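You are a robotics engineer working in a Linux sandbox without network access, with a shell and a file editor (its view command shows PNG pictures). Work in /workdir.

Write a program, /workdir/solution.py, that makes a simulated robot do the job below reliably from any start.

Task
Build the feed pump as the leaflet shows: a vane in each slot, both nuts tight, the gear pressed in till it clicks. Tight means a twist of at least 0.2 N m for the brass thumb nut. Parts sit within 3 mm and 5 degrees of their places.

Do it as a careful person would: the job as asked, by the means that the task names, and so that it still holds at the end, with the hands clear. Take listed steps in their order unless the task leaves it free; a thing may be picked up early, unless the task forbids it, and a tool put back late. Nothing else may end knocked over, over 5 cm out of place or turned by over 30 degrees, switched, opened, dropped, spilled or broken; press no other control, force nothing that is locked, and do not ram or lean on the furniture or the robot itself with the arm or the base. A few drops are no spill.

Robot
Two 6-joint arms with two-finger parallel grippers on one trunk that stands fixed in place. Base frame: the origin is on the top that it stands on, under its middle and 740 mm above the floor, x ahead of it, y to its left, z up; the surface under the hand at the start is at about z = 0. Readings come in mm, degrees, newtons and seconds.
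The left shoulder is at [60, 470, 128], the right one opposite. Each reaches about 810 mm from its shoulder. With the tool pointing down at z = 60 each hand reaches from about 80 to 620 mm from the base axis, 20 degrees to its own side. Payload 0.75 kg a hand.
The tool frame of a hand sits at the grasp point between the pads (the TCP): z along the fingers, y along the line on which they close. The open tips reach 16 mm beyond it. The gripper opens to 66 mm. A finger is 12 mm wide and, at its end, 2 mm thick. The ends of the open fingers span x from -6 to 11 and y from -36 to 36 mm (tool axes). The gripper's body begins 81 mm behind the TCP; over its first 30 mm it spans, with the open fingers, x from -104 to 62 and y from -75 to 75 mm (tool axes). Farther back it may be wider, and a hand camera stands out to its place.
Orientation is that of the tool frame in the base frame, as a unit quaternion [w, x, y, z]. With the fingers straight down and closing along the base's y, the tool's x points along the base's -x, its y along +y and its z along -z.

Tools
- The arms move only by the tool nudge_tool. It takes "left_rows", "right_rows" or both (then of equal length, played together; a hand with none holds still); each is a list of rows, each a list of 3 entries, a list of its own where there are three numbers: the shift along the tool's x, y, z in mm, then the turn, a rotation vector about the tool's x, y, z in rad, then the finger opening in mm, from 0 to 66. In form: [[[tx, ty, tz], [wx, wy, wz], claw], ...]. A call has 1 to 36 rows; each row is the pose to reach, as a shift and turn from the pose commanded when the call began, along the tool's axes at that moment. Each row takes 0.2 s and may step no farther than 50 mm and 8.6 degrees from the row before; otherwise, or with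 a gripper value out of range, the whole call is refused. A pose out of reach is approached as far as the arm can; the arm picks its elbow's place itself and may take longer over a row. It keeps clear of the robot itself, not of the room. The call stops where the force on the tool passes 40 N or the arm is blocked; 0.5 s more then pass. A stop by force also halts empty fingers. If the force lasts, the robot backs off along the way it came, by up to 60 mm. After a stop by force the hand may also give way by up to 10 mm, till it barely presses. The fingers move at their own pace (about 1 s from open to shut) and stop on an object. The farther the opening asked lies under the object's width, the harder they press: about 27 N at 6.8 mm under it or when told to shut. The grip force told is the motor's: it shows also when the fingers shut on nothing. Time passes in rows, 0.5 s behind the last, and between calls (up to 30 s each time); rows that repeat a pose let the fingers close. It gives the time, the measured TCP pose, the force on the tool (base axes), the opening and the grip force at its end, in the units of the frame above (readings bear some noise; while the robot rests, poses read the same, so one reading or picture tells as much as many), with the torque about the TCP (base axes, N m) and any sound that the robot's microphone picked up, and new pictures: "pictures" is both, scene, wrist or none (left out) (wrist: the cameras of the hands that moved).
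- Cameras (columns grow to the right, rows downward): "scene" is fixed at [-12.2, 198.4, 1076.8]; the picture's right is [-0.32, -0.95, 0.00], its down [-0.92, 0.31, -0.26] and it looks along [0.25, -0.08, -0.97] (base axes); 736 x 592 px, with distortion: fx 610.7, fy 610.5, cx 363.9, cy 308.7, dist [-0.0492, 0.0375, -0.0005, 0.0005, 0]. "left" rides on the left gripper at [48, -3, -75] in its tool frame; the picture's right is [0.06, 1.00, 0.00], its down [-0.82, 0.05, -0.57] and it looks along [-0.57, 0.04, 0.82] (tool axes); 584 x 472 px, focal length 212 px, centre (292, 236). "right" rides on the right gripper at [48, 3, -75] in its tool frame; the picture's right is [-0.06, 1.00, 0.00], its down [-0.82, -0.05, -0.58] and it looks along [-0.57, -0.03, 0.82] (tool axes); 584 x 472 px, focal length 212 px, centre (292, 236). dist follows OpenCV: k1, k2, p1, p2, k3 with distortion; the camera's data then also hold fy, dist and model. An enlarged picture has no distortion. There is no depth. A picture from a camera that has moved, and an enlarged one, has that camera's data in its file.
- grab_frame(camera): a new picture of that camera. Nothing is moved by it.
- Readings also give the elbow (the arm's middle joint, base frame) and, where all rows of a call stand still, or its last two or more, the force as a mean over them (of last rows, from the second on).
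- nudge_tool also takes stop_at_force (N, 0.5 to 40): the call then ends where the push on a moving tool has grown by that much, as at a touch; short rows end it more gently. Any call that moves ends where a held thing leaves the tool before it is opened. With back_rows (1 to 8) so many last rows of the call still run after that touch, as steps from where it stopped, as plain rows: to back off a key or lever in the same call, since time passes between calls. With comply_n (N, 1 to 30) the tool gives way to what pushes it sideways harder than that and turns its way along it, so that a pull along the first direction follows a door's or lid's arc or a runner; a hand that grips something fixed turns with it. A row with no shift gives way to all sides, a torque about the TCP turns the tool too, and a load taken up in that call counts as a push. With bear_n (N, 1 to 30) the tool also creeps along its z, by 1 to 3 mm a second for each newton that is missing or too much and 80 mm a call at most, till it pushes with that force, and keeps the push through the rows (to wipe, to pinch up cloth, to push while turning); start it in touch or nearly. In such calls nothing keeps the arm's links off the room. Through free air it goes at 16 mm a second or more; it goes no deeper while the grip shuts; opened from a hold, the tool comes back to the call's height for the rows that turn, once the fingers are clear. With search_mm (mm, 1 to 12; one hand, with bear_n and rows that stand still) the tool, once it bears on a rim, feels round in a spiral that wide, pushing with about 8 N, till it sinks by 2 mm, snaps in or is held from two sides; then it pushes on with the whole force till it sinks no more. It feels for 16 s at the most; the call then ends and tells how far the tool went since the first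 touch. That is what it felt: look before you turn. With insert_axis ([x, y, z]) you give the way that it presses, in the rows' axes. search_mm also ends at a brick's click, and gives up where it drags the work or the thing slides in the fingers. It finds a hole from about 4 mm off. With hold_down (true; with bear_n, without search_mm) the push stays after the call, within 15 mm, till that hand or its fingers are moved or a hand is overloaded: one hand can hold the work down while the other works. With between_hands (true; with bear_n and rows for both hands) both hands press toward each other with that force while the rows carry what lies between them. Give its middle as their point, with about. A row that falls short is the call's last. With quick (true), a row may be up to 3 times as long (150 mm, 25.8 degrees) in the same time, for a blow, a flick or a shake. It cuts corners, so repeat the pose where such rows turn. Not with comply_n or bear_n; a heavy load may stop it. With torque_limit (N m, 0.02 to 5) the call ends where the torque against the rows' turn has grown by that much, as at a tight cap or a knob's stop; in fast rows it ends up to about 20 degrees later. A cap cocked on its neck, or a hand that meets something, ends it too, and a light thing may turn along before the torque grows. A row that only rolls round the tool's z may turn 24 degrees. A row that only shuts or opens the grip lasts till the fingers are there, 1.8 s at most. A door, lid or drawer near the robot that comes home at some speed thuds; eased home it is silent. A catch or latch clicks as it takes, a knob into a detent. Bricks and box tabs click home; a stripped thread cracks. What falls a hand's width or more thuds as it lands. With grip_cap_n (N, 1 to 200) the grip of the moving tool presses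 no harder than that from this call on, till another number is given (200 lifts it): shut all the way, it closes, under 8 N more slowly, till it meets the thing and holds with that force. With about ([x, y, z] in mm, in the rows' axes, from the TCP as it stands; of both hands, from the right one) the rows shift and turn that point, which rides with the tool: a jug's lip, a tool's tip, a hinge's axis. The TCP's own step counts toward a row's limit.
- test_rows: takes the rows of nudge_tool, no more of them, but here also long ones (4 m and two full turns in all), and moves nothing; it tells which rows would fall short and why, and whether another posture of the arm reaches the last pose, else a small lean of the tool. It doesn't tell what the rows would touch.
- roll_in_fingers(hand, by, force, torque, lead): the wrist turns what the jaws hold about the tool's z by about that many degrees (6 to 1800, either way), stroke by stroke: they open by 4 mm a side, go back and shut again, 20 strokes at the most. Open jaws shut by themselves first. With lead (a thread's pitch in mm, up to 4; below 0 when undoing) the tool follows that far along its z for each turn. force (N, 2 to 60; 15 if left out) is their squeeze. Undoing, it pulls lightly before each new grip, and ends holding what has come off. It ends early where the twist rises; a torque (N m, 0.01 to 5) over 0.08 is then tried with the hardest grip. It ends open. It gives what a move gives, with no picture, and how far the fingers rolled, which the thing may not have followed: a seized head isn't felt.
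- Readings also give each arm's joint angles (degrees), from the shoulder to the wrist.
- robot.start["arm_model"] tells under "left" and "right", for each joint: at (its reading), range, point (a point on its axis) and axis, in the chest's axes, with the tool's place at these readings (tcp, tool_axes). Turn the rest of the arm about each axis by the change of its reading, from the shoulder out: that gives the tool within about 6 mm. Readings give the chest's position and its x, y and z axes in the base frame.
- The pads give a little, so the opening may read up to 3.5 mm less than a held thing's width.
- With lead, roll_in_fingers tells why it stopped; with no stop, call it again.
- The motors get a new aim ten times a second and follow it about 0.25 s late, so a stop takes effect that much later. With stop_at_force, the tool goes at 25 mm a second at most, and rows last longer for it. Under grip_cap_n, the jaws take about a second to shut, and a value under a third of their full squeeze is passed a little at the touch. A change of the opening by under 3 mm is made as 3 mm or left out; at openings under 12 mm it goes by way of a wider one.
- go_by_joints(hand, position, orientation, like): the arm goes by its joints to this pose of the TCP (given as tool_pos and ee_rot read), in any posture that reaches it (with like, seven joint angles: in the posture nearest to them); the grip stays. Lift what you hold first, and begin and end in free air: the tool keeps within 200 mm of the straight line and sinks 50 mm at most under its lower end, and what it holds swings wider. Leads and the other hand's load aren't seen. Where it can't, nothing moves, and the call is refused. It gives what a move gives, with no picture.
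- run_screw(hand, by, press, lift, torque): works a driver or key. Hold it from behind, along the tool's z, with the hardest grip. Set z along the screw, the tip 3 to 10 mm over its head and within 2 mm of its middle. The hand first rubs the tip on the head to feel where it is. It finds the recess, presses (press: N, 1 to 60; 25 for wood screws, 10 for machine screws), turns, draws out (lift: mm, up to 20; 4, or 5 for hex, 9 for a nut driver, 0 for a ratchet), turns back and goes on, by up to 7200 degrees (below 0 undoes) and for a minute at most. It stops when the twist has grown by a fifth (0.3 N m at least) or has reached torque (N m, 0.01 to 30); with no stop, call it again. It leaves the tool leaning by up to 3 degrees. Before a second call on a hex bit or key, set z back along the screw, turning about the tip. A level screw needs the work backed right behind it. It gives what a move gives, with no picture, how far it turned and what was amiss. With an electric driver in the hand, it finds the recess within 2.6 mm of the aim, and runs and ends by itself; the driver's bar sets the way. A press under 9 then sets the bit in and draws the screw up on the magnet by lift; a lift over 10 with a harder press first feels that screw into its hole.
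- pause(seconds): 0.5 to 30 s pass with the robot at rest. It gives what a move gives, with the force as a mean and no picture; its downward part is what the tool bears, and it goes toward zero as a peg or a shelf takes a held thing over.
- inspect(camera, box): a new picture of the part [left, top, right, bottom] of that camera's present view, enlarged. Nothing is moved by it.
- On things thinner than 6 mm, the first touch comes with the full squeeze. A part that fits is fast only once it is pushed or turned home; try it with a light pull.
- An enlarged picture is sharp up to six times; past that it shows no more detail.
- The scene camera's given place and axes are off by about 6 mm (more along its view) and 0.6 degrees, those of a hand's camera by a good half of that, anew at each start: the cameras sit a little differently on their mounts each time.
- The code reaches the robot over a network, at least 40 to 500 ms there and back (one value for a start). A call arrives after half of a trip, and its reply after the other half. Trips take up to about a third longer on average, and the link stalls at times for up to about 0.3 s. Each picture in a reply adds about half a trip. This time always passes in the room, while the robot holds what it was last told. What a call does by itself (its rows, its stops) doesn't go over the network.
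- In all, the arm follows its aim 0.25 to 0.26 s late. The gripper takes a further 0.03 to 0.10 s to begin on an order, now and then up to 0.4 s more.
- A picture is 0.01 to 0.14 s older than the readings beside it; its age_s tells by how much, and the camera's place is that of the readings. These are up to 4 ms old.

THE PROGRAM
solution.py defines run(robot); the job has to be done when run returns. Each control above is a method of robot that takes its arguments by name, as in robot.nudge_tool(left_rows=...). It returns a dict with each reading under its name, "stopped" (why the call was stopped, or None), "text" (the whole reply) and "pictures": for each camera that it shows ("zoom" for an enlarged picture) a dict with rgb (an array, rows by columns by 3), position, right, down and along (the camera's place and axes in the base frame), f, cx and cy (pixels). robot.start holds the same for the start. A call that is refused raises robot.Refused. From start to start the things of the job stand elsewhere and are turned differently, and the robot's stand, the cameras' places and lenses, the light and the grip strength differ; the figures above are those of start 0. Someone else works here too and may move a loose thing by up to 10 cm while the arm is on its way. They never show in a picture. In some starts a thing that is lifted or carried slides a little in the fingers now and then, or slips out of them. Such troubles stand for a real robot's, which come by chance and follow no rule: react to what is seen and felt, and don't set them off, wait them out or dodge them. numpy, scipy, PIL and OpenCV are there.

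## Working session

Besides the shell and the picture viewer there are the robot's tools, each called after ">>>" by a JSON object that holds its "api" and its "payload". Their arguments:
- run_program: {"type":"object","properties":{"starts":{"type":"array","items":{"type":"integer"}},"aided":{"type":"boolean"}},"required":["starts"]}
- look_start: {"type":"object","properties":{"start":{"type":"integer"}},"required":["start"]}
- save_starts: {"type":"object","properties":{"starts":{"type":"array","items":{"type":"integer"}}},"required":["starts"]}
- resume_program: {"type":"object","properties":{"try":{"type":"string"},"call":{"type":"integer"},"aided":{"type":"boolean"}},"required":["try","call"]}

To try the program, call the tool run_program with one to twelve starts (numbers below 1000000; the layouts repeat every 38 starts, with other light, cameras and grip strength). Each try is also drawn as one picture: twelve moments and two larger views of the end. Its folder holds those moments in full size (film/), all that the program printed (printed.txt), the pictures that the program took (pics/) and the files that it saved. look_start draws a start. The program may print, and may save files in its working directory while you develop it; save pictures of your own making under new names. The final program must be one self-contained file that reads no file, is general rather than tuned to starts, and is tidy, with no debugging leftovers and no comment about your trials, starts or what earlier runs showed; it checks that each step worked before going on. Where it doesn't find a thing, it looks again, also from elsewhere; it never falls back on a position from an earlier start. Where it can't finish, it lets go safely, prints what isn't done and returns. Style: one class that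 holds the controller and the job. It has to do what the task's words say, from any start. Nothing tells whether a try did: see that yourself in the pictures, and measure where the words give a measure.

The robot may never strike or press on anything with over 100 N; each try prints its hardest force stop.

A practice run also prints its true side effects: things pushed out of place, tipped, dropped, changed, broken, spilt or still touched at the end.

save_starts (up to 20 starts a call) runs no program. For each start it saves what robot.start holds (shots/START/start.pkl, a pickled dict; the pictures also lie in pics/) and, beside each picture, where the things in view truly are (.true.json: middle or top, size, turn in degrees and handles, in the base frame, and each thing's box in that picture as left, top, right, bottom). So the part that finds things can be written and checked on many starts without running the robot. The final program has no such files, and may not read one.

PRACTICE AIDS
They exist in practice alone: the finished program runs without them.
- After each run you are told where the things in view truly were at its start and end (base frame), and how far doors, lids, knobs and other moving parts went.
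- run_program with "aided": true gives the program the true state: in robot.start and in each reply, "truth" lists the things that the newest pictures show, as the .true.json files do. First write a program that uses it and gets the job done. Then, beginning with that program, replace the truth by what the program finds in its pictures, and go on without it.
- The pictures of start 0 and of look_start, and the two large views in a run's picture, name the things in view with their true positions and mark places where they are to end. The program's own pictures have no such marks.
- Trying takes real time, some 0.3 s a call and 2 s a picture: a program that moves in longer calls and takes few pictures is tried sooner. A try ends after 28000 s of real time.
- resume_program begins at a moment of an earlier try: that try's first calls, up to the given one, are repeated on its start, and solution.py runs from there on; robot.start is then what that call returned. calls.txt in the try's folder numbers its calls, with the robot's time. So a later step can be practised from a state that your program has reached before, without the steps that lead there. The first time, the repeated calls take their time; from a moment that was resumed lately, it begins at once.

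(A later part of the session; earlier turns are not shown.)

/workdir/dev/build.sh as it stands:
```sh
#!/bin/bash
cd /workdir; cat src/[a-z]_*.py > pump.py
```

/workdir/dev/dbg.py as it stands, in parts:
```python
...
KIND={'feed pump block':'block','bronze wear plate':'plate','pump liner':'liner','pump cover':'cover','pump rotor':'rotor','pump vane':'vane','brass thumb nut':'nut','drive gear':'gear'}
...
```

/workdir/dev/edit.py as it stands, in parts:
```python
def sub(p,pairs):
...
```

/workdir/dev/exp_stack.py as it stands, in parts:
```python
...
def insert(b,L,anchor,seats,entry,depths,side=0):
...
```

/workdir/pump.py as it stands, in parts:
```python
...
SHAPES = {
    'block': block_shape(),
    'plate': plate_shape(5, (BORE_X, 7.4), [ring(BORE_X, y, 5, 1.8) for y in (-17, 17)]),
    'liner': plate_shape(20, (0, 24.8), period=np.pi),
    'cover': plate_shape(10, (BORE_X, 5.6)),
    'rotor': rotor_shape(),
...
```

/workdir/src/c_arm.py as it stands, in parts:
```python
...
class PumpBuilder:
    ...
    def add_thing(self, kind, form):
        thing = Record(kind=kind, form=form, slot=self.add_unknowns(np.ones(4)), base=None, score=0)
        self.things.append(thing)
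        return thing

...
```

```bash
cd /workdir; cat src/c_arm.py; cat src/d_survey.py
```

```text
# ---------------------------------------------------------------- the controller

ARM_ERRORS = np.r_[np.array([1.5, 1.5, 1.5, 3, 3, 3]) * DEG, .005, .015, .015, .03, .03, .003, 10, 10, 10]
EASY_POSTURE = np.array([50, 25, 85, 0, 70, 0]) * DEG
LOCAL_ERRORS = np.r_[.7, .7, .8, np.full(3, .25 * DEG)]
FIT_ERRORS = np.r_[.12, .12, .6, .5 * DEG, .5 * DEG, .15 * DEG]
JOINT_SAG = np.array([(0, 0, -.05, 0, -.15, 0), (0, -1.07, -.2, 0, .1, 0)]) * DEG
JOINT_FRICTION = np.array([(.09, .42, .22, .09, .18, .08), (0, .57, .06, 0, 0, 0)]) * DEG
JOINT_SCATTER = np.array([.05, .12, .08, .12, .14, .1]) * DEG
CAMERA_MOUNTS = {'left': pose((47, -2.9, -74.7), rotation((-.4895, -.4613, 1.459))),
                 'right': pose((47, 2.9, -74.7), rotation((-.4684, -.4975, 1.5738)))}
PICTURE_SIZE = np.array([584, 472])
TIP = np.array([3.4, 0, 16])
OPEN = 66
PARKING = {'left': 35 * DEG, 'right': 5 * DEG}
LOOKOUTS = {'left': [(250, -6, (10, -35, -80)), (430, 8, (-78, -48, -18, 10))],
            'right': [(250, -6, (25, 75)), (430, 8, (78, 50, 22))]}
SURVEY_BOX = [160, 0, 425, 214]


class PumpBuilder:
    """Finds the parts, keeps the arms calibrated against them and builds the pump.

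    One Kalman filter holds what the arms' readings hide (joint offsets, a shift of the base and
    an error that fades with motion) together with the place and heading of each thing.
    """

    def __init__(self, robot):
        self.robot = robot
        self.reply = robot.start
        self.state, self.spread = np.zeros(0), np.zeros((0, 0))
        self.things = []
        self.arms = [self.make_arm(hand) for hand in HANDS]

    # ------------------------------------------------------------ kinematics

    def make_arm(self, hand):
        model, chest = self.robot.start['arm_model'][hand], np.array(self.robot.start['chest position'])
        axes = np.array(model['axis'])[JOINTS]
        arm = Record(hand=hand, zero=np.array(model['at'])[JOINTS] * DEG,
                     limits=np.array(model['range'])[JOINTS] * DEG,
                     axes=axes / np.linalg.norm(axes, axis=1)[:, None],
                     points=np.array(model['point'])[JOINTS] + chest,
                     home=pose(chest + model['tcp'], rotation(rotation_vector(np.array(model['tool_axes']).T))),
                     slot=self.add_unknowns(np.r_[ARM_ERRORS, LOCAL_ERRORS]), mount=CAMERA_MOUNTS[hand],
                     drift=np.zeros(6), opening=OPEN, held=None, grip=None, in_step=False,
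                     focal=self.robot.start['pictures'][hand]['f'])
        arm.joints = arm.zero.copy()
        arm.looked_from = arm.aim = arm.zero.copy()
        return arm

    def chain(self, arm, joints):
        """The tool's pose and its Jacobian."""
        R, shift, axes, points = np.eye(3), np.zeros(3), [], []
        for axis, point, angle in zip(arm.axes, arm.points, joints - arm.zero):
            axes.append(R @ axis)
            points.append(R @ point + shift)
            R = R @ rotation(axis * angle)
            shift = points[-1] - R @ point
        T = pose(shift, R) @ arm.home
        return T, np.vstack([np.cross(axes, T[:3, 3] - np.array(points)).T, np.transpose(axes)])

    def true_chain(self, arm, joints):
        errors = self.state[arm.slot]
        T, jacobian = self.chain(arm, joints + errors[:6] + errors[6:12] * (joints - EASY_POSTURE))
        return displaced(T, errors[15:] + np.r_[errors[12:15], 0, 0, 0]), jacobian

    def tool(self, arm):
        """Where the tool truly is."""
        return self.true_chain(arm, arm.joints)[0]

    def iterate(self, arm, target, joints):
        for _ in range(25):
            T, jacobian = self.true_chain(arm, joints)
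            error = difference(T, target)
            if np.abs(error * (1, 1, 1, 200, 200, 200)).max() < .01:
                return joints
            step = np.linalg.lstsq(jacobian, error, rcond=None)[0]
            joints = joints + step / max(1, np.abs(step).max() / .4)
        return None

    def bearing(self, arm, position):
        """Direction and distance of a place from the arm's waist."""
        x, y = np.asarray(position)[:2] - arm.points[0, :2]
        return np.arctan2(y, x), np.hypot(x, y)

    def solve(self, arm, target, near=None):
        """The joint readings at which the tool truly has this pose, or None.

        Without readings to stay `near`, a margin is kept to the limits of the joints.
        """
        seed = near
        if near is None:
            swing = wrapped(self.bearing(arm, target[:3, 3])[0] - self.bearing(arm, arm.home[:3, 3])[0])
            roll = arm.zero[5] + (heading(target) - heading(arm.home) - swing) * np.sign(arm.axes[5, 2])
            seed = np.r_[arm.zero[0] + swing * arm.axes[0, 2], EASY_POSTURE[1:5], wrapped(roll)]
        joints = self.iterate(arm, target, seed)
        if joints is None:
            return None
        margin = 1 * DEG if near is not None else 7 * DEG
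        room = np.minimum(joints - arm.limits[:, 0], arm.limits[:, 1] - joints).min()
        return joints if room > margin and joints[2] > 22 * DEG + margin and abs(joints[3]) < 1.3 else None

    def leaned(self, arm, target, angle):
        """The pose with the fingers swung outward from the arm's waist, about their tips."""
        around, tip = self.bearing(arm, target[:3, 3])[0], pose(carry(target, TIP))
        return tip @ pose(R=rotation(angle * np.array([np.sin(around), -np.cos(around), 0]))) @ inverse(tip) @ target

    def solve_loosely(self, arm, target, near=None):
        """Like `solve`, but the tool may lean as far as it has to."""
        for angle in (0, 4, -6, 8, 12, -14, 17, 23, 30):
            joints = self.solve(arm, self.leaned(arm, target, angle * DEG), near)
            if joints is not None:
                return joints
        return None

    # ------------------------------------------------------------ motion

    def note(self, reply):
        self.reply = reply
        for arm in self.arms:
            read = pose(reply[arm.hand + '_tool_pos'], from_quaternion(reply[arm.hand + '_ee_rot']))
            joints = np.array(reply[arm.hand + '_joint angles'])[JOINTS] * DEG
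            T, jacobian = self.chain(arm, joints)
            weights = np.r_[np.full(3, 1 / .07 ** 2), np.full(3, 1 / (.05 * DEG) ** 2)]
            normal = jacobian.T * weights @ jacobian + np.eye(6) / (.05 * DEG) ** 2
            arm.joints = joints + np.linalg.solve(normal, jacobian.T * weights @ difference(T, read))
        return reply

    def width(self, arm):
        return self.reply[arm.hand + '_gripper_width']

    def aim_for(self, arm, joints, senses=0):
        """The aim that holds these readings against gravity, and friction if the joints are to move."""
        load = np.array([1, self.bearing(arm, self.chain(arm, joints)[0][:3, 3])[1] / 400])
        return joints + arm.drift + load @ JOINT_SAG + senses * (load @ JOINT_FRICTION)

    def get_in_step(self, arm):
        """Rows count from the last order, which a stop leaves unknown; this gives a known one."""
        arm.aim = self.aim_for(arm, arm.joints)
        T = self.chain(arm, arm.aim)[0]
        like = np.insert(arm.aim / DEG, 2, 0).tolist()
        self.note(self.robot.go_by_joints(hand=arm.hand, position=T[:3, 3].tolist(),
                                          orientation=to_quaternion(T[:3, :3]), like=like))
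        arm.in_step = True

    def play(self, arm, aims, **options):
        """Sends joint aims as rows; false if the robot stopped short."""
        aims, k = [arm.aim, *aims], 1
        while k < len(aims):
            step = difference(self.chain(arm, aims[k - 1])[0], self.chain(arm, aims[k])[0])
            if np.linalg.norm(step[:3]) > 48 or np.linalg.norm(step[3:]) > 8.2 * DEG:
                aims.insert(k, (aims[k - 1] + aims[k]) / 2)
            else:
                k += 1
        for batch in np.array_split(aims[1:], (len(aims) + 34) // 36):
            back = inverse(self.chain(arm, arm.aim)[0])
            steps = [back @ self.chain(arm, aim)[0] for aim in batch]
            rows = [[T[:3, 3].tolist(), rotation_vector(T[:3, :3]).tolist(), float(arm.opening)] for T in steps]
            self.note(self.robot.nudge_tool(**{arm.hand + '_rows': rows}, **options))
            arm.aim = batch[-1]
            if self.reply['stopped']:
                arm.aim = arm.joints
                return False
        return True

    def eased_path(self, arm, stations, pace):
        """Readings for each row on the way through the stations, slow at the start and at the end."""
        stations, lengths = np.vstack([arm.joints, *stations]), [0]
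        for start, end in zip(stations, stations[1:]):
            step = self.chain(arm, (start + end) / 2)[1] @ (end - start)
            lengths.append(lengths[-1] + max(np.linalg.norm(step[:3]), np.linalg.norm(step[3:]) * pace / (7 * DEG)))
        marks = [0]
        while len(marks) == 1 or marks[-1] < lengths[-1]:
            marks.append(marks[-1] + min(pace, 6 + marks[-1], 2 + .5 * (lengths[-1] - marks[-1])))
        return np.array([np.interp(marks, lengths, readings) for readings in stations.T]).T

    def drive(self, arm, stations, pace=35, free=True, **options):
        """Leads the joints through these readings, each with a lead that overcomes its friction."""
        if not arm.in_step:
            self.get_in_step(arm)
        path = self.eased_path(arm, stations, pace)
        senses = np.clip(np.diff(path, axis=0) / (.002 * DEG), -1, 1)
        aims = [self.aim_for(arm, joints, sense) for joints, sense in zip(path[1:], senses)]
        done = self.play(arm, aims + [aims[-1]] * 2 + [self.aim_for(arm, path[-1])], **options)
        if done and free:
            arm.drift += .35 * np.clip(path[-1] - arm.joints, -.7 * DEG, .7 * DEG)
        return done

    def miss(self, arm, target, point):
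        """How far a point of the tool is from where the target pose has it, and the Jacobian of that."""
        T, jacobian = self.true_chain(arm, arm.joints)
        return difference(T @ pose(point), target @ pose(point)), lever(T[:3, :3] @ point) @ jacobian

    def settle(self, arm, target, point=TIP, within=(.4, 1.3, .6 * DEG), tries=6, free=True):
        """Trims the pose till `point` is `within` (sideways, in height, in turn) of its place.

        Small steps of a joint scatter, so each round moves only the joints that are worth it.
        """
        weights = 1 / np.repeat(within, (2, 1, 3))
        for attempt in range(tries + 1):
            error, jacobian = self.miss(arm, target, point)
            error, jacobian = error * weights, jacobian * weights[:, None]
            if max(np.hypot(*error[:2]), abs(error[2]), np.linalg.norm(error[3:])) < 1:
                return True
            if attempt == tries:
                return False
            options = []
            for chosen in (list(c) for n in range(1, 7) for c in combinations(range(6), n)):
                step = np.zeros(6)
                step[chosen] = np.linalg.lstsq(jacobian[:, chosen], error, rcond=None)[0]
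                scatter = (jacobian[:, chosen] * JOINT_SCATTER[chosen]) ** 2
                options.append((((error - jacobian @ step) ** 2).sum() + .3 * scatter.sum(), step))
            if not self.drive(arm, [arm.joints + min(options, key=lambda o: o[0])[1]], free=free):
                return False

    def glide(self, arm, target, pace=20, **options):
        """A straight move of the tool; it leans only where it could not reach otherwise."""
        stations = self.line_of_stations(arm, arm.joints, target)
        return bool(stations) and self.drive(arm, stations, pace, **options)

    def line_of_stations(self, arm, joints, target):
        start, stations = self.true_chain(arm, joints)[0], []
        step = difference(start, target)
        count = int(max(np.linalg.norm(step[:3]) / 30, np.linalg.norm(step[3:]) / (15 * DEG))) + 1
        for k in range(count):
            joints = self.solve_loosely(arm, displaced(start, step * (k + 1) / count), joints)
            if joints is None:
                return []
            stations.append(joints)
        return stations

    def travel(self, arm, target):
        """Up, across above everything on the table, and down to the target."""
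        level = 125 + (0 if arm.held is None else max(0, arm.grip[2, 3] - TIP[2]))
        start, goal = self.tool(arm), self.solve_loosely(arm, target)
        if goal is None:
            return False
        up, down = (self.line_of_stations(arm, joints, raised(T, level - T[2, 3])) if T[2, 3] < level - 3 else []
                    for joints, T in ((arm.joints, start), (goal, target)))
        return self.drive(arm, up + down[::-1] + [goal], 45)

    def set_fingers(self, arm, opening, **options):
        arm.opening = float(np.clip(opening, 0, OPEN))
        return self.play(arm, [arm.aim], **options)

    # ------------------------------------------------------------ the filter

    def add_unknowns(self, errors):
        count = len(self.state)
        self.state = np.r_[self.state, np.zeros(len(errors))]
        self.spread = np.pad(self.spread, (0, len(errors)))
        slot = np.arange(count, len(self.state))
        self.spread[slot, slot] = np.square(errors)
        return slot

    def add_thing(self, kind, form):
        thing = Record(kind=kind, form=form, slot=self.add_unknowns(np.ones(4)), base=None, score=0)
        self.things.append(thing)
        return thing

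    def put(self, thing, T, error, turn_error, height_error=.2):
        """Forgets what was known of a thing's place and takes this one; a fitted part's is on the block."""
        T = T @ inverse(thing.form.rest)
        self.state[thing.slot] = *T[:3, 3], heading(T)
        self.spread[thing.slot], self.spread[:, thing.slot] = 0, 0
        self.spread[thing.slot, thing.slot] = np.square([error, error, height_error, turn_error])

    def unsettle(self, thing, error, turn_error):
        """Allows for a shift of the thing that has not been seen."""
        self.spread[thing.slot, thing.slot] += np.square([error, error, 0, turn_error])

    def place_of(self, thing):
        T = upright(*self.state[thing.slot]) @ thing.form.rest
        return T if thing.base is None else self.place_of(thing.base) @ T

    def fade_local_error(self, arm, keep=None):
        if keep is None:
            keep = np.exp(-np.sum(((arm.joints - arm.looked_from) / (.5, .5, .5, .5, .5, 1.5)) ** 2) - .002)
        local, arm.looked_from = arm.slot[15:], arm.joints
        self.state[local] *= keep
        self.spread[local] *= keep
        self.spread[:, local] *= keep
        self.spread[local, local] += (1 - keep ** 2) * LOCAL_ERRORS ** 2

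    def sighting_slopes(self, arm, thing):
        """How the unknowns shift the pose at which this arm's camera sees a thing."""
        (T, jacobian), place = self.true_chain(arm, arm.joints), self.place_of(thing)[:3, 3]
        slopes = np.zeros((6, len(self.state)))
        slopes[:, arm.slot] = -lever(place - T[:3, 3]) @ np.c_[jacobian, jacobian * (arm.joints - EASY_POSTURE),
                                                               np.eye(6)[:, :3], np.eye(6)]
        frame = np.eye(4)
        for link in filter(None, (thing.base, thing)):
            origin = carry(frame, self.state[link.slot[:3]])
            slopes[:, link.slot] = (lever(place - origin) @ np.kron(np.eye(2), frame[:3, :3]))[:, [0, 1, 2, 5]]
            frame = self.place_of(link)
        return slopes

    def absorb(self, arm, thing, fit):
        """Learns from a sighting, unless it is too far from what was expected."""
        T, slopes = self.place_of(thing), self.sighting_slopes(arm, thing)
        to_foot = lever(-T[:3, 2] * thing.form.edges[:, 2].max())
        expected = slopes @ self.spread @ slopes.T + 4 * fit.spread + to_foot * FIT_ERRORS ** 2 @ to_foot.T
        surprise = difference(T, fit.pose)
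        if surprise @ np.linalg.solve(expected, surprise) > 40:
            return False
        gain = self.spread @ slopes.T @ np.linalg.inv(expected)
        self.state += gain @ surprise
        self.spread -= gain @ expected @ gain.T
        return True

    # ------------------------------------------------------------ looking

    def box_round(self, arm, points):
        """The part of the hand camera's picture that shows these points."""
        whole = Record(camera=self.tool(arm) @ arm.mount, f=arm.focal, centre=PICTURE_SIZE / 2)
        pixels = np.clip(project(whole, points)[0], 0, PICTURE_SIZE)
        size = np.clip((np.ptp(pixels, axis=0) / PICTURE_SIZE).max(), 1 / 6, 1) * PICTURE_SIZE
        corner = np.clip((pixels.min(0) + pixels.max(0) - size) / 2, 0, PICTURE_SIZE - size)
        return np.rint(np.r_[corner, corner + size]).astype(int).tolist()

    def photograph(self, arm, points=None):
        """A view from the hand's camera, enlarged to show these points or all that lies before the fingers."""
        box = SURVEY_BOX if points is None else self.box_round(arm, points)
        picture = self.robot.inspect(camera=arm.hand, box=box)['pictures']['zoom']
        view = make_view(picture, self.tool(arm) @ arm.mount)
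        for side in (-1, 1):
            corners = project(view, carry(self.tool(arm), finger_corners(self.width(arm), side)))[0]
            ends = [corners[k] + 40 * (corners[k] - corners[near]) for k, near in ((4, 3), (0, 1))]
            wedge = np.rint(np.vstack([corners, ends])).astype(np.int32)
            cv2.fillPoly(view.free, [wedge], 0)
            cv2.polylines(view.free, [wedge], True, 0, int(4 + view.f / 80))
        return view

    def surroundings(self, thing, T, margin):
        """Corners of a box that holds the thing at pose T with a margin."""
        points = carry(T, thing.form.edges[:, :3])
        return np.vstack([points + (x, y, 0) for x, y in disc(0, 0, margin)])

    def standing(self):
        """The things that no hand holds."""
        return [thing for thing in self.things if all(thing is not arm.held for arm in self.arms)]

    def occluders(self, arm, but=None):
        solids = [(self.place_of(thing), thing.form) for thing in self.standing() if thing is not but]
        if arm.held is not None and arm.held is not but:
            solids.append((self.tool(arm) @ arm.grip, arm.held.form))
        return solids

    def calibrate_camera(self, arm):
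        """Finds the camera's place on the hand from the open fingers' edges."""
        edges = []
        for side in (-1, 1):
            corners = finger_corners(self.width(arm), side)
            edges += [line(a, b, .7) for a, b in zip(corners, corners[1:])]
        fingers, T = shape(0, edges, []), self.tool(arm)
        view = self.photograph(arm, carry(T, [(14, -52, 14), (14, 52, 14), (-16, -48, -24), (-16, 48, -24)]))
        view.free[:] = 1
        points = fingers.edges[::3, :3]
        outward = np.cross(fingers.edges[::3, 3:], points - arm.mount[:3, 3]) * -np.sign(points[:, 1:2])
        outward /= np.linalg.norm(outward, axis=1)[:, None]
        shifts = np.mgrid[-9:10, -9:10, -10:11].reshape(3, -1).T
        light, dark = (sample(view.tone.mean(2), project(view, carry(T, points + shifts[:, None] + gap * outward))[0])
                       for gap in (.8, -.8))
        start = T @ pose(shifts[np.clip(light - dark, -1, 2).mean(1).argmax()])
        turning = lever(-T[:3, :3] @ arm.mount[:3, 3])
        spread = turning @ np.diag(np.r_[3., 3, 3, np.full(3, .5 * DEG)] ** 2) @ turning.T
        fit = fit_shape(view, fingers, start, spread, (2, 1, .5))
        if fit.score > .7:
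            arm.mount = inverse(fit.pose) @ view.camera
        return fit.score > .7

    def sight(self, arm, thing, view=None):
        """Measures a thing where it is expected; false if it isn't seen there."""
        self.fade_local_error(arm)
        slopes = self.sighting_slopes(arm, thing)
        spread = slopes @ self.spread @ slopes.T + np.diag(FIT_ERRORS ** 2)
        doubt, T = 3.5 * np.sqrt(max(spread[0, 0], spread[1, 1])), self.place_of(thing)
        view = view or self.photograph(arm, self.surroundings(thing, T, 4 + doubt))
        view.occluders = self.occluders(arm, thing)
        starts = [T]
        if doubt > 3:
            foot, step = T @ inverse(thing.form.rest), 4 * DEG
            swing = int(min(3 * np.sqrt(spread[5, 5]), thing.form.period / 2) / step)
            matches = match_shape(view, thing.form, foot[:3, 3], (doubt, doubt), heading(foot) + step * np.arange(
                -swing, swing + 1), .2 + thing.form.size / 70, 1 + 2 * (doubt > 8))
            starts += [start for _, start in matches]
        reaches = (6, 3, 1.5, .8) if doubt > 20 else (3, 1.5, .8) if doubt > 6 else (1.5, .8)
        fit = best_fit(view, thing.form, starts, 4 * spread, reaches)
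        return fit.score > .45 and fit.seen > .12 and self.absorb(arm, thing, fit)

    def sight_held(self, arm):
        """Measures how the held thing sits in the fingers; false if it isn't seen there."""
        T = self.tool(arm)
        view = self.photograph(arm, self.surroundings(arm.held, T @ arm.grip, 6))
        axes = np.kron(np.eye(2), T[:3, :3])
        spread = axes @ np.diag(np.r_[3., .7, 3, 1 * DEG, 4 * DEG, 2 * DEG] ** 2) @ axes.T
        fit = best_fit(view, arm.held.form, [T @ arm.grip], spread, (2.5, 1.2, .6))
        if fit.score < .5:
            return False
        arm.grip = inverse(T) @ fit.pose
        return True


    # ------------------------------------------------------------ the survey

    def polar_pose(self, arm, around, distance, height, lean=0):
        """A pose by direction and distance from the arm's waist, with the camera on the inner side."""
        x, y = arm.points[0, :2] + distance * np.array([np.cos(around), np.sin(around)])
        return tool_down((x, y, height), around + np.pi, lean)

    def park(self, arm):
        target = self.polar_pose(arm, PARKING[arm.hand], 230, 260)
        if np.linalg.norm(difference(self.tool(arm), target)[:3]) > 40:
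            self.travel(arm, target)

    def lookouts(self):
        """Poses from which the hands' cameras together see the whole table."""
        return [(arm, self.polar_pose(arm, around * DEG, distance, 290, lean * DEG))
                for arm in self.arms for distance, lean, directions in LOOKOUTS[arm.hand] for around in directions]

    def find_parts(self, arm, view, forms):
        """Fits of these (kind, shape, height) triples to what the view shows, the most telling first."""
        clutter = cv2.morphologyEx((~view.bare & (view.free > 0)).astype(np.uint8), cv2.MORPH_OPEN, np.ones((3, 3))) > 0
        slopes, fits = self.tilt_slopes(arm), []
        tilt = np.sqrt(np.diag(slopes @ self.spread @ slopes.T).max()) + 1 * DEG
        spread = np.diag(np.r_[np.full(3, 2 + 150 * tilt), tilt, tilt, 8 * DEG] ** 2)
        for kind, form, z in forms if clutter[::4, ::4].any() else ():
            for start in proposals(view, kind, form, z, clutter):
                fit = recognise(view, kind, form, start, spread)
                if fit is not None:
                    fit.height = z
                    fits.append(fit)
        chosen, taken = [], np.zeros_like(clutter)
        for fit in sorted(fits, key=lambda fit: -fit.score * (fit.form.size * fit.seen) ** .25):
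            mask = silhouette(view, fit.form, fit.pose)
            if taken[mask].mean() < .4:
                chosen.append(fit)
                taken |= mask
        return chosen

    def tilt_slopes(self, arm):
        """How the unknowns tilt the hand."""
        jacobian, slopes = self.true_chain(arm, arm.joints)[1], np.zeros((6, len(self.state)))
        slopes[:, arm.slot] = np.c_[jacobian, jacobian * (arm.joints - EASY_POSTURE), np.eye(6)[:, :3], np.eye(6)]
        return slopes[3:5]

    def enter(self, arm, fit):
        """Takes a find as a known thing seen again, or else as a new one."""
        foot = fit.pose @ inverse(fit.form.rest)
        for thing in self.standing():
            if thing.form is fit.form and thing.base is None and np.linalg.norm(
                    self.state[thing.slot[:2]] - foot[:2, 3]) < 60:
                turn = self.state[thing.slot[3]] - heading(foot)
                turn -= wrapped(turn, fit.form.period) if fit.form.period else 0
                spin = pose(foot[:3, 3]) @ upright(yaw=turn) @ pose(-foot[:3, 3])
                if self.absorb(arm, thing, Record(pose=spin @ fit.pose, spread=fit.spread)):
                    thing.score += fit.score
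                    return thing
        thing = self.add_thing(fit.kind, fit.form)
        self.put(thing, upright(*foot[:2, 3], fit.height, heading(foot)) @ fit.form.rest, 80, 20 * DEG)
        if not self.absorb(arm, thing, fit):
            self.things.remove(thing)
            return None
        thing.score = fit.score
        return thing

    def scan(self, arm, view, forms):
        """Enters what a view shows; it looks again if that has much changed the camera's pose."""
        self.fade_local_error(arm)
        read_table(view)
        for _ in range(2):
            before, found = view.camera, []
            for fit in self.find_parts(arm, view, forms):
                change = self.tool(arm) @ arm.mount @ inverse(before)
                fit.pose = change @ fit.pose
                found.append(self.enter(arm, fit))
            view.camera = self.tool(arm) @ arm.mount
            if np.linalg.norm(difference(before, view.camera)[3:]) < 1.5 * DEG:
                break
        return list(filter(None, found))
```

```bash
cd /workdir; for f in dev/dbg.py dev/exp_stack.py dev/exp_survey.py dev/sv.py dev/t_det.py dev/mock.py dev/edit.py dev/res.py dev/replay.py; do echo "=== $f"; cat $f; done; ls runs | tail -30; nproc; free -g
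```

```text
=== dev/dbg.py
import sys,os,pickle,time,numpy as np,cv2
sys.path.insert(0,'/workdir')
import pump
from pump import *
np.set_printoptions(suppress=True,linewidth=220,precision=2)
KIND={'feed pump block':'block','bronze wear plate':'plate','pump liner':'liner','pump cover':'cover','pump rotor':'rotor','pump vane':'vane','brass thumb nut':'nut','drive gear':'gear'}
LOG=[None]; NFIT=[0]; FITS=[]
def log(*a):
    if LOG[0] is None: LOG[0]=open('log.txt','w')
    print(*a,file=LOG[0]); LOG[0].flush()
def d6(v): return np.r_[v[:3],v[3:]/DEG]
_fit=pump.fit_shape
def fit_hook(view,form,start,spread,*a,**k):
    f=_fit(view,form,start,spread,*a,**k); FITS.append((view,form,start,f)); return f
pump.fit_shape=fit_hook
def flush_fits(tag):
    if not FITS: return ''
    view,form,start,f=max(FITS,key=lambda x:x[3].score*x[3].seen**.5); FITS.clear()
    im=view.rgb.copy(); c=cv2.morphologyEx(view.free,cv2.MORPH_GRADIENT,np.ones((2,2),np.uint8))>0; im[c]=(0,128,255)
    if f.seen:
        for p,g in zip(f.pixels,f.found>.4): cv2.circle(im,(int(p[0]*16),int(p[1]*16)),16,(0,255,0) if g else (255,0,255),-1,cv2.LINE_AA,4)
    NFIT[0]+=1; cv2.imwrite(f'f{NFIT[0]:03d}_{tag}.jpg',im[...,::-1],[1,90])
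    return f'#{NFIT[0]} score {f.score:.2f} seen {f.seen:.2f}'
class Counter:
    def __init__(s,robot): s._r=robot; s.n=0; s.start=robot.start; s.Refused=robot.Refused; s.truth=robot.start.get('truth')
    def __getattr__(s,k):
        f=getattr(s._r,k)
        def g(**kw):
            s.n+=1; r=f(**kw)
            if r.get('truth'): s.truth=r['truth']
            if r.get('stopped'): log('   STOP',k,r['stopped'])
            t=r.get('text','')
            for l in t.split('\n'):
                if any(w in l.lower() for w in('sound','click','thud','heard')): log('   HEARD',l)
            return r
        return g
class Debug(PumpBuilder):
    def __init__(s,robot):
        super().__init__(Counter(robot))
    def say(s,*a): log(f'[{s.robot.n} t{s.reply["t"]:.0f}]',*a)
    def calibrate_camera(s,arm):
        ok=super().calibrate_camera(arm); s.say('mount',arm.hand,ok,flush_fits('mount'),d6(difference(CAMERA_MOUNTS[arm.hand],arm.mount))); return ok
    def absorb(s,arm,thing,fit):
        s.inn=d6(difference(s.place_of(thing),fit.pose)); return super().absorb(arm,thing,fit)
    def sight(s,arm,thing,*a,**k):
        s.inn=None; ok=super().sight(arm,thing,*a,**k); x=s.state[thing.slot]
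        s.say('sight',arm.hand,thing.kind,bool(ok),flush_fits(thing.kind),'inn',s.inn,'at',np.r_[x[:3],x[3]/DEG]); return ok
    def sight_held(s,arm,*a,**k):
        g=arm.grip; ok=super().sight_held(arm,*a,**k)
        s.say('held',arm.held.kind,ok,flush_fits('held'),'change',d6(difference(g,arm.grip)),'w',s.width(arm)); return ok
    def settle(s,arm,target,point=TIP,*a,**k):
        n=s.robot.n; e0=d6(s.miss(arm,target,point)[0]); ok=super().settle(arm,target,point,*a,**k)
        s.say('settle',ok,s.robot.n-n,e0,'->',d6(s.miss(arm,target,point)[0])); return ok
    def photograph(s,arm,points=None):
        v=super().photograph(arm,points)
        if getattr(s,'keep',None) is not None:
            s.keep.append(dict(png=cv2.imencode('.png',v.rgb)[1],f=v.f,centre=v.centre,camera=v.camera,free=np.packbits(v.free),joints=arm.joints,hand=arm.hand,width=s.width(arm),tool=s.tool(arm),tag=getattr(s,'tag',None)))
        return v
    def checkpoint(s,name):
        d={k:v for k,v in s.__dict__.items() if k!='robot'}; d['reply']={k:v for k,v in s.reply.items() if k!='pictures'}
        pickle.dump((s.robot.n,d),open(f'cp_{name}.pkl','wb')); s.say('CHECKPOINT',name)
    def restore(s,path):
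        s.robot.n,d=pickle.load(open(path,'rb')); s.__dict__.update(d)
        for t in s.things: t.form=SHAPES[t.kind]
    @classmethod
    def resumed(c,robot,path):
        s=c.__new__(c); s.robot=Counter(robot); s.restore(path); return s
    def from_truth(s):
        for t in s.robot.start['truth']:
            if t['name'] in KIND:
                th=s.add_thing(KIND[t['name']]); s.put(th,upright(*t['centre'][:2],t['foot_top_z'][0],t['yaw']*DEG),5,3*DEG)
    def get(s,kind,i=0): return [t for t in s.things if t.kind==kind][i]
    def snap(s,arm,tag,points=None):
        v=s.photograph(arm,points); cv2.imwrite(f's_{tag}.jpg',v.rgb[...,::-1],[1,90])
    def true_things(s,*kinds):
        s.robot.grab_frame(camera='scene')
        for t in s.robot.truth or []:
            if KIND.get(t['name']) in kinds: s.say('   TRUE',KIND[t['name']],t['centre'],t['yaw'],'tilt',t['tilt'],t['foot_top_z'])
=== dev/exp_stack.py
import sys; sys.path.insert(0,'/workdir/dev')
from dbg import *
def tip_pose(p,yaw,lean=0): return tool_down(p,yaw,lean)@pose(-TIP)
GR=dict(plate=(56,-2,-3),liner=(56,7,-3),cover=(56,1.8,-3),rotor=(42,29,0),vane=(5,11.5,0),nut=(26,4,2.5),gear=(35,31,0))
def pick(b,L,t,yaws):
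    w,zt,back=GR[t.kind]; P=b.place_of(t)
    G=lambda yaw,z=0:tip_pose(carry(b.place_of(t),(0,0,zt+z)),yaw)@pose((back,0,0))
    ok=[y for y in yaws if b.solve(L,G(y)) is not None]
    if not ok: return False
    d=min(ok,key=lambda y:abs(b.solve(L,G(y))[5]))-heading(P); Y=lambda:heading(b.place_of(t))+d
    L.opening=min(66,w+16)
    b.travel(L,G(Y(),70)); b.sight(L,t); b.glide(L,G(Y(),t.form.top-zt+10)); 
    if not b.sight(L,t): return False
    b.glide(L,G(Y())); b.settle(L,G(Y()),within=(.8,1,1*DEG))
    b.set_fingers(L,0); b.say('closed',b.width(L),b.reply['left_grasp_force'],d6(b.miss(L,G(Y()),TIP)[0]))
    L.held=t; L.grip=inverse(b.tool(L))@b.place_of(t); L.grip[1,3]=0
    b.glide(L,raised(b.tool(L),40)); b.sight_held(L); return True
def insert(b,L,anchor,seats,entry,depths,side=0):
    t=L.held; goal=lambda S,z,y=0:b.place_of(anchor)@S@pose((0,y,z))@inverse(L.grip)
    S=min([S for S in seats if b.solve(L,goal(S,entry)) is not None],key=lambda S:abs(b.solve(L,goal(S,entry))[5]))
    if side: b.travel(L,goal(S,entry+50,side)); b.sight(L,anchor)
    b.travel(L,goal(S,entry+12)); b.sight_held(L); b.sight(L,anchor)
    pt=L.grip[:3,3]; b.glide(L,goal(S,entry+3),8); b.sight(L,anchor); b.settle(L,goal(S,entry+2.5),pt); b.checkpoint(t.kind+str(t.number))
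    for z in depths:
        b.glide(L,goal(S,z),5,free=False); e=d6(b.miss(L,goal(S,z),pt)[0]); b.say('down',z,e,b.reply['left_ft_force'])
        if e[2]<-4: break
    return S
def leave(b,L,anchor,S,extra=8):
    t=L.held; b.set_fingers(L,b.width(L)+extra); L.held=None; b.put(t,b.place_of(anchor)@S,.5,1*DEG)
    b.glide(L,raised(b.tool(L),40)); b.set_fingers(L,66); b.sight(L,t); b.true_things(t.kind if t.kind!='vane' else 'x'); b.snap(L,t.kind+str(t.number),b.surroundings(b.get('liner'),b.place_of(b.get('liner')),5))
def run(robot):
    b=Debug(robot); b.note(robot.start); b.from_truth(); L,R=b.arms
    b.calibrate_camera(L)
    b.drive(R,[b.solve(R,tool_down((300,-330,250),np.pi))])
    blk=b.get('block'); az=b.bearing(L,b.place_of(blk)[:3,3])[0]
    for z,dy in((170,-2),(110,-2),(110,0),(110,2)):
        b.travel(L,tip_pose(carry(b.place_of(blk),(0,0,z)),az+np.pi+dy)); b.sight(L,blk)
    for kind,seat in(('plate',32),('liner',37)):
        t=b.get(kind); y=heading(b.place_of(t)); pick(b,L,t,[y,y+np.pi]); e=82-seat
        S=insert(b,L,blk,[upright(z=seat,yaw=a) for a in((0,np.pi) if kind=='liner' else(0,))],e,[e-5,e-18,e-33,4 if kind=='plate' else 0],95); leave(b,L,blk,S,10)
    t=b.get('rotor'); y=heading(b.place_of(t)); pick(b,L,t,[y+np.pi/4+k*np.pi/2 for k in range(4)])
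    S=insert(b,L,blk,[upright(-3,0,17,k*np.pi/2) for k in range(4)],20,[16,12,11.5]); leave(b,L,blk,S,6); rot=t; b.true_things('rotor'); k=0
    for t in [t for t in b.things if t.kind=='vane']:
        P=b.place_of(t); y=heading(P)
        if np.hypot(*P[:2,3])<130 or not pick(b,L,t,[y,y+np.pi]): continue
        S=insert(b,L,rot,[upright(yaw=k*np.pi/2)@upright(14.8,0,20,a) for a in(0,np.pi)],19,[15,9]); leave(b,L,rot,S,4); k+=1
    b.true_things('vane','rotor')
    t=b.get('cover'); y=heading(b.place_of(t)); pick(b,L,t,[y,y+np.pi])
    S=insert(b,L,blk,[upright(z=57)],25,[20,10,0],95); leave(b,L,blk,S,10); b.checkpoint('covered')
=== dev/exp_survey.py
import sys; sys.path.insert(0,'/workdir/dev')
from dbg import *
def run(robot):
    b=Debug(robot); b.note(robot.start)
    for a in b.arms: b.calibrate_camera(a)
    b.keep=[]; truth=[]
    for k,(a,T) in enumerate(b.lookouts()):
        for o in b.arms:
            if o is not a: b.park(o)
        ok=b.travel(a,T); v=b.photograph(a); b.say(ok,d6(difference(T,b.tool(a)))); truth+=b.robot.truth
        cv2.imwrite(f's_{k:02d}.jpg',v.rgb[...,::-1])
    pickle.dump(dict(views=b.keep,mounts=[a.mount for a in b.arms],truth=truth,start={k:x for k,x in robot.start.items()}),open('survey.pkl','wb'))
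=== dev/sv.py
import sys,glob,pickle; sys.path.insert(0,'/workdir')
import pump; from pump import *
np.set_printoptions(suppress=True,linewidth=220,precision=2)
FILES=sorted(glob.glob('/workdir/runs/02[56]_*/survey.pkl'))
def mkview(d):
    rgb=cv2.imdecode(d['png'],1); v=make_view(dict(rgb=rgb,f=d['f'],cx=d['centre'][0]+.5,cy=d['centre'][1]+.5),d['camera'])
    v.free=np.unpackbits(d['free'])[:rgb.shape[0]*rgb.shape[1]].reshape(rgb.shape[:2]); return v
def load(f): return pickle.load(open(f,'rb'))
=== dev/t_det.py
import sys,time; sys.path.insert(0,'/workdir/dev'); from sv import *
from dbg import KIND
from multiprocessing import Pool
cv2.setNumThreads(1)
def one(f):
    D=load(f); b=PumpBuilder(Record(start=D['start'])); t0=time.time(); out=[]; ims=[]
    for a,m in zip(b.arms,D['mounts']): a.mount=m
    for k,d in enumerate(D['views']):
        a=b.arms[d['hand']=='right']; a.joints=d['joints']; v=mkview(d); v.camera=b.tool(a)@a.mount
        found=b.scan(a,v,STANDING); im=v.rgb.copy()
        for t in found:
            T=b.place_of(t)
            for p in project(v,carry(T,visible_edges(t.form,T,v.camera[:3,3])[:,:3]))[0]: cv2.circle(im,(int(p[0]),int(p[1])),1,(0,255,0),-1)
            cv2.putText(im,t.kind,tuple(project(v,T[:3,3])[0].astype(int)),0,.7,(255,255,0),2)
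        cv2.imwrite(f[:-10]+f'd_{k:02d}.jpg',im[...,::-1])
    truth={(t['name'],tuple(t['centre'])):t for t in D['truth'] if t['name'] in KIND}; used=set(); errs=[]
    for t in truth.values():
        c=[(np.linalg.norm(b.state[x.slot[:2]]-t['centre'][:2]),i) for i,x in enumerate(b.things) if x.kind==KIND[t['name']]]
        d,i=min(c) if c else (999,0)
        if d>22: out.append(f"MISS {KIND[t['name']]} {t['centre']}"); continue
        x=b.things[i]; used.add(i); errs.append(d); dy=wrapped(b.state[x.slot[3]]-t['yaw']*DEG,x.form.period) if x.form.period else 0
        if (abs(dy)>8*DEG and t['tilt']<10) or (x.form is not SHAPES[x.kind])!=(t['tilt']>10): out.append(f"POSE {x.kind} {t['centre']} {dy/DEG:.0f} tilt {t['tilt']} {x.form is SHAPES[x.kind]} {x.score:.2f}")
    out+=[f'EXTRA {x.kind} {b.state[x.slot[:2]].round()} {x.score:.2f}' for i,x in enumerate(b.things) if i not in used]
    return f"{f.split('/')[-2]} {time.time()-t0:.0f}s err {np.mean(errs):.1f} {np.max(errs):.1f} "+'; '.join(out)
if __name__=='__main__':
    fs=[f for f in FILES if len(sys.argv)<2 or any(f'start{a}/' in f for a in sys.argv[1:])]
    for r in Pool(2).imap(one,fs): print(r,flush=True)
=== dev/mock.py
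"""kinematic stand-in to smoke test scripts"""
import sys,pickle,runpy,os; sys.path.insert(0,'/workdir')
from pump import *
class Mock:
    class Refused(Exception): pass
    def __init__(s,n):
        s.start=pickle.load(open(f'/workdir/shots/{n}/start.pkl','rb')); s.b=PumpBuilder(Record(start=s.start)); s.r=dict(s.start); s.q={a.hand:a.zero.copy() for a in s.b.arms}
    def _set(s,a,T):
        q=s.b.iterate(a,T,s.q[a.hand]); assert q is not None; s.q[a.hand]=q
    def _reply(s):
        for a in s.b.arms:
            q=s.q[a.hand]-JOINT_SAG.sum(0); T=s.b.chain(a,q)[0]; h=a.hand
            s.r.update({h+'_tool_pos':T[:3,3].tolist(),h+'_ee_rot':to_quaternion(T[:3,:3]),h+'_joint angles':np.insert(q/DEG,2,0).tolist()})
        return dict(s.r)
    def nudge_tool(s,**k):
        for a in s.b.arms:
            rows=k.get(a.hand+'_rows')
            if rows:
                assert len(rows)<=36; T0=s.b.chain(a,s.q[a.hand])[0]
                for t,w,c in rows: s._set(a,T0@pose(t,rotation(w))); s.r[a.hand+'_gripper_width']=c
        return s._reply()
    def go_by_joints(s,hand,position,orientation,like):
        s.q[hand]=np.array(like)[JOINTS]*DEG; return s._reply()
    def pause(s,seconds): return s._reply()
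if __name__=='__main__':
    os.makedirs('/tmp/mock',exist_ok=True); os.chdir('/tmp/mock'); runpy.run_path('/workdir/solution.py')['run'](Mock(int(sys.argv[1]))); print('mock ok')
=== dev/edit.py
def sub(p,pairs):
    p='/workdir/'+p; s=open(p).read()
    for a,b in pairs:
        if isinstance(a,tuple):
            i=s.index(a[0]); a=s[i:s.index(a[1],i) if a[1] else None]
        assert a in s,a
        s=s.replace(a,b)
    open(p,'w').write(s)
=== dev/res.py
import sys,re,numpy as np
rows=[l for f in sys.argv[1:] for l in open(f) if l.startswith('RES')]
A=np.array([[float(x) for x in re.findall(r'-?\d+\.?\d*',l.replace('True','1').replace('False','0'))] for l in rows])
np.set_printoptions(suppress=True,linewidth=220,precision=2)
print(len(A),'ok',A[:,1].mean(),'n',A[:,2].mean())
for nm,i in(('travel',3),('dip',6),('glide',9)):
    h=np.hypot(A[:,i],A[:,i+1]); print(nm,'lat',np.percentile(h,[50,80,95,100]),'z',A[:,i+2].mean().round(2),A[:,i+2].std().round(2))
print('sag fit',np.linalg.lstsq(np.c_[np.ones(len(A)),A[:,0]/400],A[:,12:],rcond=None)[0], A[:,12:].std(0))
=== dev/replay.py
import sys; sys.path.insert(0,'/workdir/dev')
from dbg import *
from scipy.optimize import least_squares
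def load(path):
    d=pickle.load(open(path,'rb')); rb=Record(start=d['start'],Refused=Exception)
    b=Debug(rb); b.from_truth(); b.state=d['state'].copy()
    for a,m in zip(b.arms,d['mounts']): a.mount=m
    vs=[]
    for k in d['keep']:
        rgb=cv2.imdecode(k['png'],1); v=make_view(dict(rgb=rgb,f=k['f'],cx=k['centre'][0]+.5,cy=k['centre'][1]+.5),k['camera'])
        v.free=np.unpackbits(k['free'])[:rgb.shape[0]*rgb.shape[1]].reshape(rgb.shape[:2]); v.k=k; vs.append(v)
    return b,vs
def multi(view,form,T,spread,n=6,seed=0):
    rng=np.random.default_rng(seed)
    fs=[pump.fit_shape(view,form,T if i==0 else displaced(T,rng.multivariate_normal(np.zeros(6),spread/4)),spread,(2,1,.6)) for i in range(n)]
    return max(fs,key=lambda f:f.score),fs
014_start1
014_start32
015_start1
015_start32
016_start1
016_start32
017_start1
017_start21
017_start32
018_start1
018_start32
019_start1
019_start32
020_start70
021_start70
022_start70
023_start70
024_start40
025_start40
026_start41
026_start43
026_start44
026_start46
026_start48
026_start52
026_start56
026_start59
026_start63
026_start66
026_start71
2
               total        used        free      shared  buff/cache   available
Mem:               3           0           3           0           0           3
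Swap:              0           0           0
```

View /workdir/start0/pics/000_scene.png

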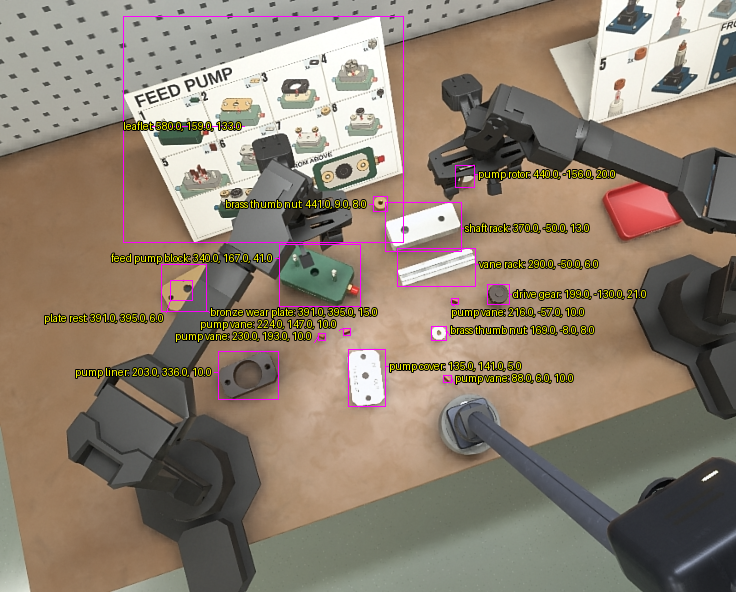

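```bash
cd /workdir; python - <<'E'
import sys; sys.path.insert(0,'dev')
from edit import sub
sub('src/d_survey.py',[("            self.things.remove(thing)\n","            self.things.pop()\n")])
sub('dev/dbg.py',[("s.add_thing(KIND[t['name']]);","s.add_thing(KIND[t['name']],SHAPES[KIND[t['name']]]);")])
E
bash dev/build.sh; OMP_NUM_THREADS=1 python dev/t_det.py
```

```text
025_start40 23s err 9.2 21.1 EXTRA gear [136. 223.] 0.92; EXTRA block [261. 111.] 0.68; EXTRA vane [601. 163.] 0.70; EXTRA vane [582. 176.] 0.62; EXTRA vane [258.  41.] 0.54; EXTRA vane [122. -88.] 0.96; EXTRA nut [138. 146.] 0.99; EXTRA vane [256.  38.] 0.52; EXTRA vane [256.  42.] 0.73; EXTRA vane [252.  38.] 0.51
026_start41 24s err 9.8 16.8 POSE vane [347.0, 306.0, 10.0] 15 tilt 0 False 0.46; POSE vane [102.0, -124.0, 10.0] -53 tilt 0 False 0.65; EXTRA vane [354. 293.] 2.52; EXTRA vane [104.  17.] 0.50; EXTRA vane [ 246. -523.] 0.78; EXTRA vane [ 212. -542.] 1.34; EXTRA vane [ 243. -459.] 0.74; EXTRA vane [ 243. -515.] 0.63; EXTRA vane [ 228. -542.] 0.62; EXTRA vane [ 248. -456.] 1.26; EXTRA nut [ 400. -516.] 1.02; EXTRA vane [ 245. -516.] 0.84; EXTRA vane [ 243. -475.] 0.88; EXTRA vane [ 243. -530.] 0.65; EXTRA vane [ 102. -141.] 0.78; EXTRA vane [258.  70.] 1.20; EXTRA gear [73. 59.] 0.51; EXTRA vane [251.  65.] 0.57; EXTRA vane [256.  65.] 0.57; EXTRA vane [254.  77.] 0.62
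026_start43 15s err 11.0 18.4 MISS vane [339.0, -192.0, 10.0]; EXTRA cover [403. 378.] 0.45; EXTRA vane [288.  94.] 1.65; EXTRA vane [278. -94.] 0.54; EXTRA vane [536. 149.] 0.76; EXTRA vane [188.  44.] 0.53; EXTRA vane [532. 143.] 0.46; EXTRA vane [ 241. -398.] 0.48; EXTRA vane [ 239. -404.] 0.51; EXTRA vane [320. -94.] 1.70; EXTRA vane [304. 128.] 0.76; EXTRA nut [136.  87.] 1.41; EXTRA nut [254.  74.] 1.40; EXTRA vane [367. 118.] 1.21; EXTRA vane [301. 124.] 0.84; EXTRA vane [355. -84.] 0.86; EXTRA vane [ 374. -175.] 0.71; EXTRA vane [333. 122.] 0.58; EXTRA vane [ 379. -173.] 0.46; EXTRA vane [ 415. -193.] 0.68
026_start44 14s err 3.4 7.1 POSE vane [420.0, 52.0, 10.0] -79 tilt 0 False 1.72; POSE vane [161.0, -81.0, 10.0] 1 tilt 0 False 1.59; EXTRA vane [220. 107.] 0.81; EXTRA vane [220. 103.] 0.71; EXTRA nut [328.   1.] 2.02; EXTRA vane [222. 110.] 2.18; EXTRA vane [229. 113.] 0.51; EXTRA vane [421.  57.] 0.79; EXTRA nut [468. 118.] 0.50; EXTRA vane [ 236. -549.] 1.58; EXTRA vane [286.  19.] 1.59; EXTRA gear [218.  89.] 0.49; EXTRA vane [163. -83.] 0.88; EXTRA vane [426.  62.] 0.63; EXTRA cover [ 370. -172.] 0.55
026_start46 14s err 1.7 3.5 EXTRA nut [265. 194.] 0.99; EXTRA vane [193. -53.] 0.97
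026_start48 14s err 2.0 2.9 MISS plate [402.0, 172.0, 15.0]; MISS liner [295.0, 170.0, 10.0]; MISS cover [67.0, 182.0, 5.0]; MISS nut [203.0, 115.0, 8.0]; MISS gear [417.0, 52.0, 21.0]; EXTRA vane [287. 152.] 1.45; EXTRA nut [279. 156.] 0.56; EXTRA nut [281. 141.] 1.96; EXTRA cover [136. 150.] 1.35; EXTRA rotor [207. -42.] 0.73; EXTRA vane [508. -59.] 0.70; EXTRA nut [275. 110.] 0.63; EXTRA vane [352.  36.] 0.64; EXTRA vane [358.  37.] 0.61; EXTRA vane [ 301. -148.] 0.60; EXTRA plate [470. 208.] 1.32; EXTRA gear [492.  89.] 1.34; EXTRA gear [481. 110.] 1.19; EXTRA vane [486. -24.] 1.36; EXTRA gear [197. 102.] 0.66; EXTRA nut [407.  48.] 0.56; EXTRA block [ 519. -126.] 0.51; EXTRA nut [413.  44.] 0.50
026_start52 16s err 3.7 8.6 POSE vane [236.0, -184.0, 10.0] 9 tilt 0 True 2.59; EXTRA plate [243. 331.] 0.53; EXTRA nut [414. 358.] 0.92; EXTRA cover [374. -26.] 0.53; EXTRA block [559. 210.] 0.48; EXTRA vane [328. 150.] 0.65; EXTRA vane [ 323. -397.] 0.63; EXTRA vane [126. 161.] 0.63; EXTRA vane [125. 164.] 0.62; EXTRA vane [ 197. -107.] 0.56
026_start56 17s err 6.9 13.5 POSE vane [247.0, -88.0, 10.0] 38 tilt 0 False 0.51; MISS gear [144.0, -138.0, 21.0]; EXTRA vane [241. -93.] 3.51; EXTRA nut [ 137. -133.] 0.60; EXTRA vane [ 212. -559.] 1.42; EXTRA vane [ 335. -327.] 0.64
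026_start59 17s err 11.7 16.1 EXTRA vane [123. 152.] 0.66; EXTRA vane [127. 138.] 0.54; EXTRA gear [394. 355.] 0.93; EXTRA vane [125. 151.] 0.53; EXTRA vane [127. 136.] 0.51; EXTRA vane [363. -98.] 0.62; EXTRA vane [369. -92.] 0.58; EXTRA vane [361. -98.] 0.93; EXTRA vane [ 334. -127.] 0.71; EXTRA nut [232. -42.] 0.52; EXTRA vane [ 289. -429.] 1.43; EXTRA vane [ 317. -404.] 1.26; EXTRA vane [ 43. 135.] 1.29; EXTRA cover [372.  13.] 0.47
026_start63 15s err 9.3 15.2 EXTRA vane [ 229. -528.] 0.67; EXTRA vane [ 227. -531.] 0.64; EXTRA gear [ 265. -217.] 0.47; EXTRA vane [ 246. -181.] 0.74; EXTRA cover [ 366. -169.] 0.46
026_start66 16s err 8.2 17.0 POSE vane [229.0, -13.0, 10.0] -1 tilt 0 False 0.82; EXTRA cover [265. 414.] 2.00; EXTRA vane [366. 364.] 1.03; EXTRA cover [385. 321.] 1.26; EXTRA vane [231. -18.] 4.15; EXTRA vane [288.  83.] 0.82; EXTRA cover [371. -81.] 0.54; EXTRA vane [445. -70.] 0.60; EXTRA gear [433. -45.] 0.56; EXTRA nut [596.  55.] 0.52; EXTRA vane [ 216. -557.] 1.43; EXTRA vane [ 313. -482.] 1.37; EXTRA vane [286.  89.] 1.40; EXTRA nut [285.  82.] 1.04; EXTRA vane [277.  88.] 1.34; EXTRA vane [ 643. -173.] 1.24; EXTRA vane [283.  91.] 0.66
026_start71 9s err 2.9 3.8 POSE vane [161.0, -287.0, 10.0] -0 tilt 0 False 0.55; EXTRA vane [281. -96.] 0.74; EXTRA vane [ 157. -286.] 0.75; EXTRA vane [ 126. -258.] 0.62; EXTRA gear [ 163. -157.] 0.57; EXTRA cover [ 318. -201.] 0.46
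```

```bash
cd /workdir; python mos.py /tmp/m.png 4 1900 runs/026_start48/d_*.jpg; python mos.py /tmp/m2.png 4 1900 runs/026_start43/d_*.jpg; ls runs/026_start48; cat mos.py
```

```text
calls.txt
d_00.jpg
d_01.jpg
d_02.jpg
d_03.jpg
d_04.jpg
d_05.jpg
d_06.jpg
d_07.jpg
d_08.jpg
d_09.jpg
d_10.jpg
d_11.jpg
f001_mount.jpg
f002_mount.jpg
film
film.png
log.txt
pics
printed.txt
s_00.jpg
s_01.jpg
s_02.jpg
s_03.jpg
s_04.jpg
s_05.jpg
s_06.jpg
s_07.jpg
s_08.jpg
s_09.jpg
s_10.jpg
s_11.jpg
solution.py
survey.pkl
import sys,cv2,numpy as np
out=sys.argv[1]; cols=int(sys.argv[2]); W=int(sys.argv[3]); fs=sys.argv[4:]
ims=[]
for f in fs:
    im=cv2.imread(f); h,w=im.shape[:2]; H=int(W*0.81); s=min(W/w,H/h)
    im=cv2.resize(im,(int(w*s),int(h*s)),interpolation=cv2.INTER_AREA if s<1 else cv2.INTER_CUBIC)
    c=np.zeros((H,W,3),np.uint8); c[:im.shape[0],:im.shape[1]]=im
    cv2.putText(c,f.split('/')[-1][:-4],(4,16),0,0.5,(0,255,255),1); ims.append(c)
while len(ims)%cols: ims.append(np.zeros_like(ims[0]))
cv2.imwrite(out,np.vstack([np.hstack(ims[i:i+cols]) for i in range(0,len(ims),cols)]))
```

```bash
cd /workdir; python mos.py /tmp/m.png 4 480 runs/026_start48/d_*.jpg; python mos.py /tmp/m2.png 4 480 runs/026_start43/d_*.jpg
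```

```text
(no output)
```

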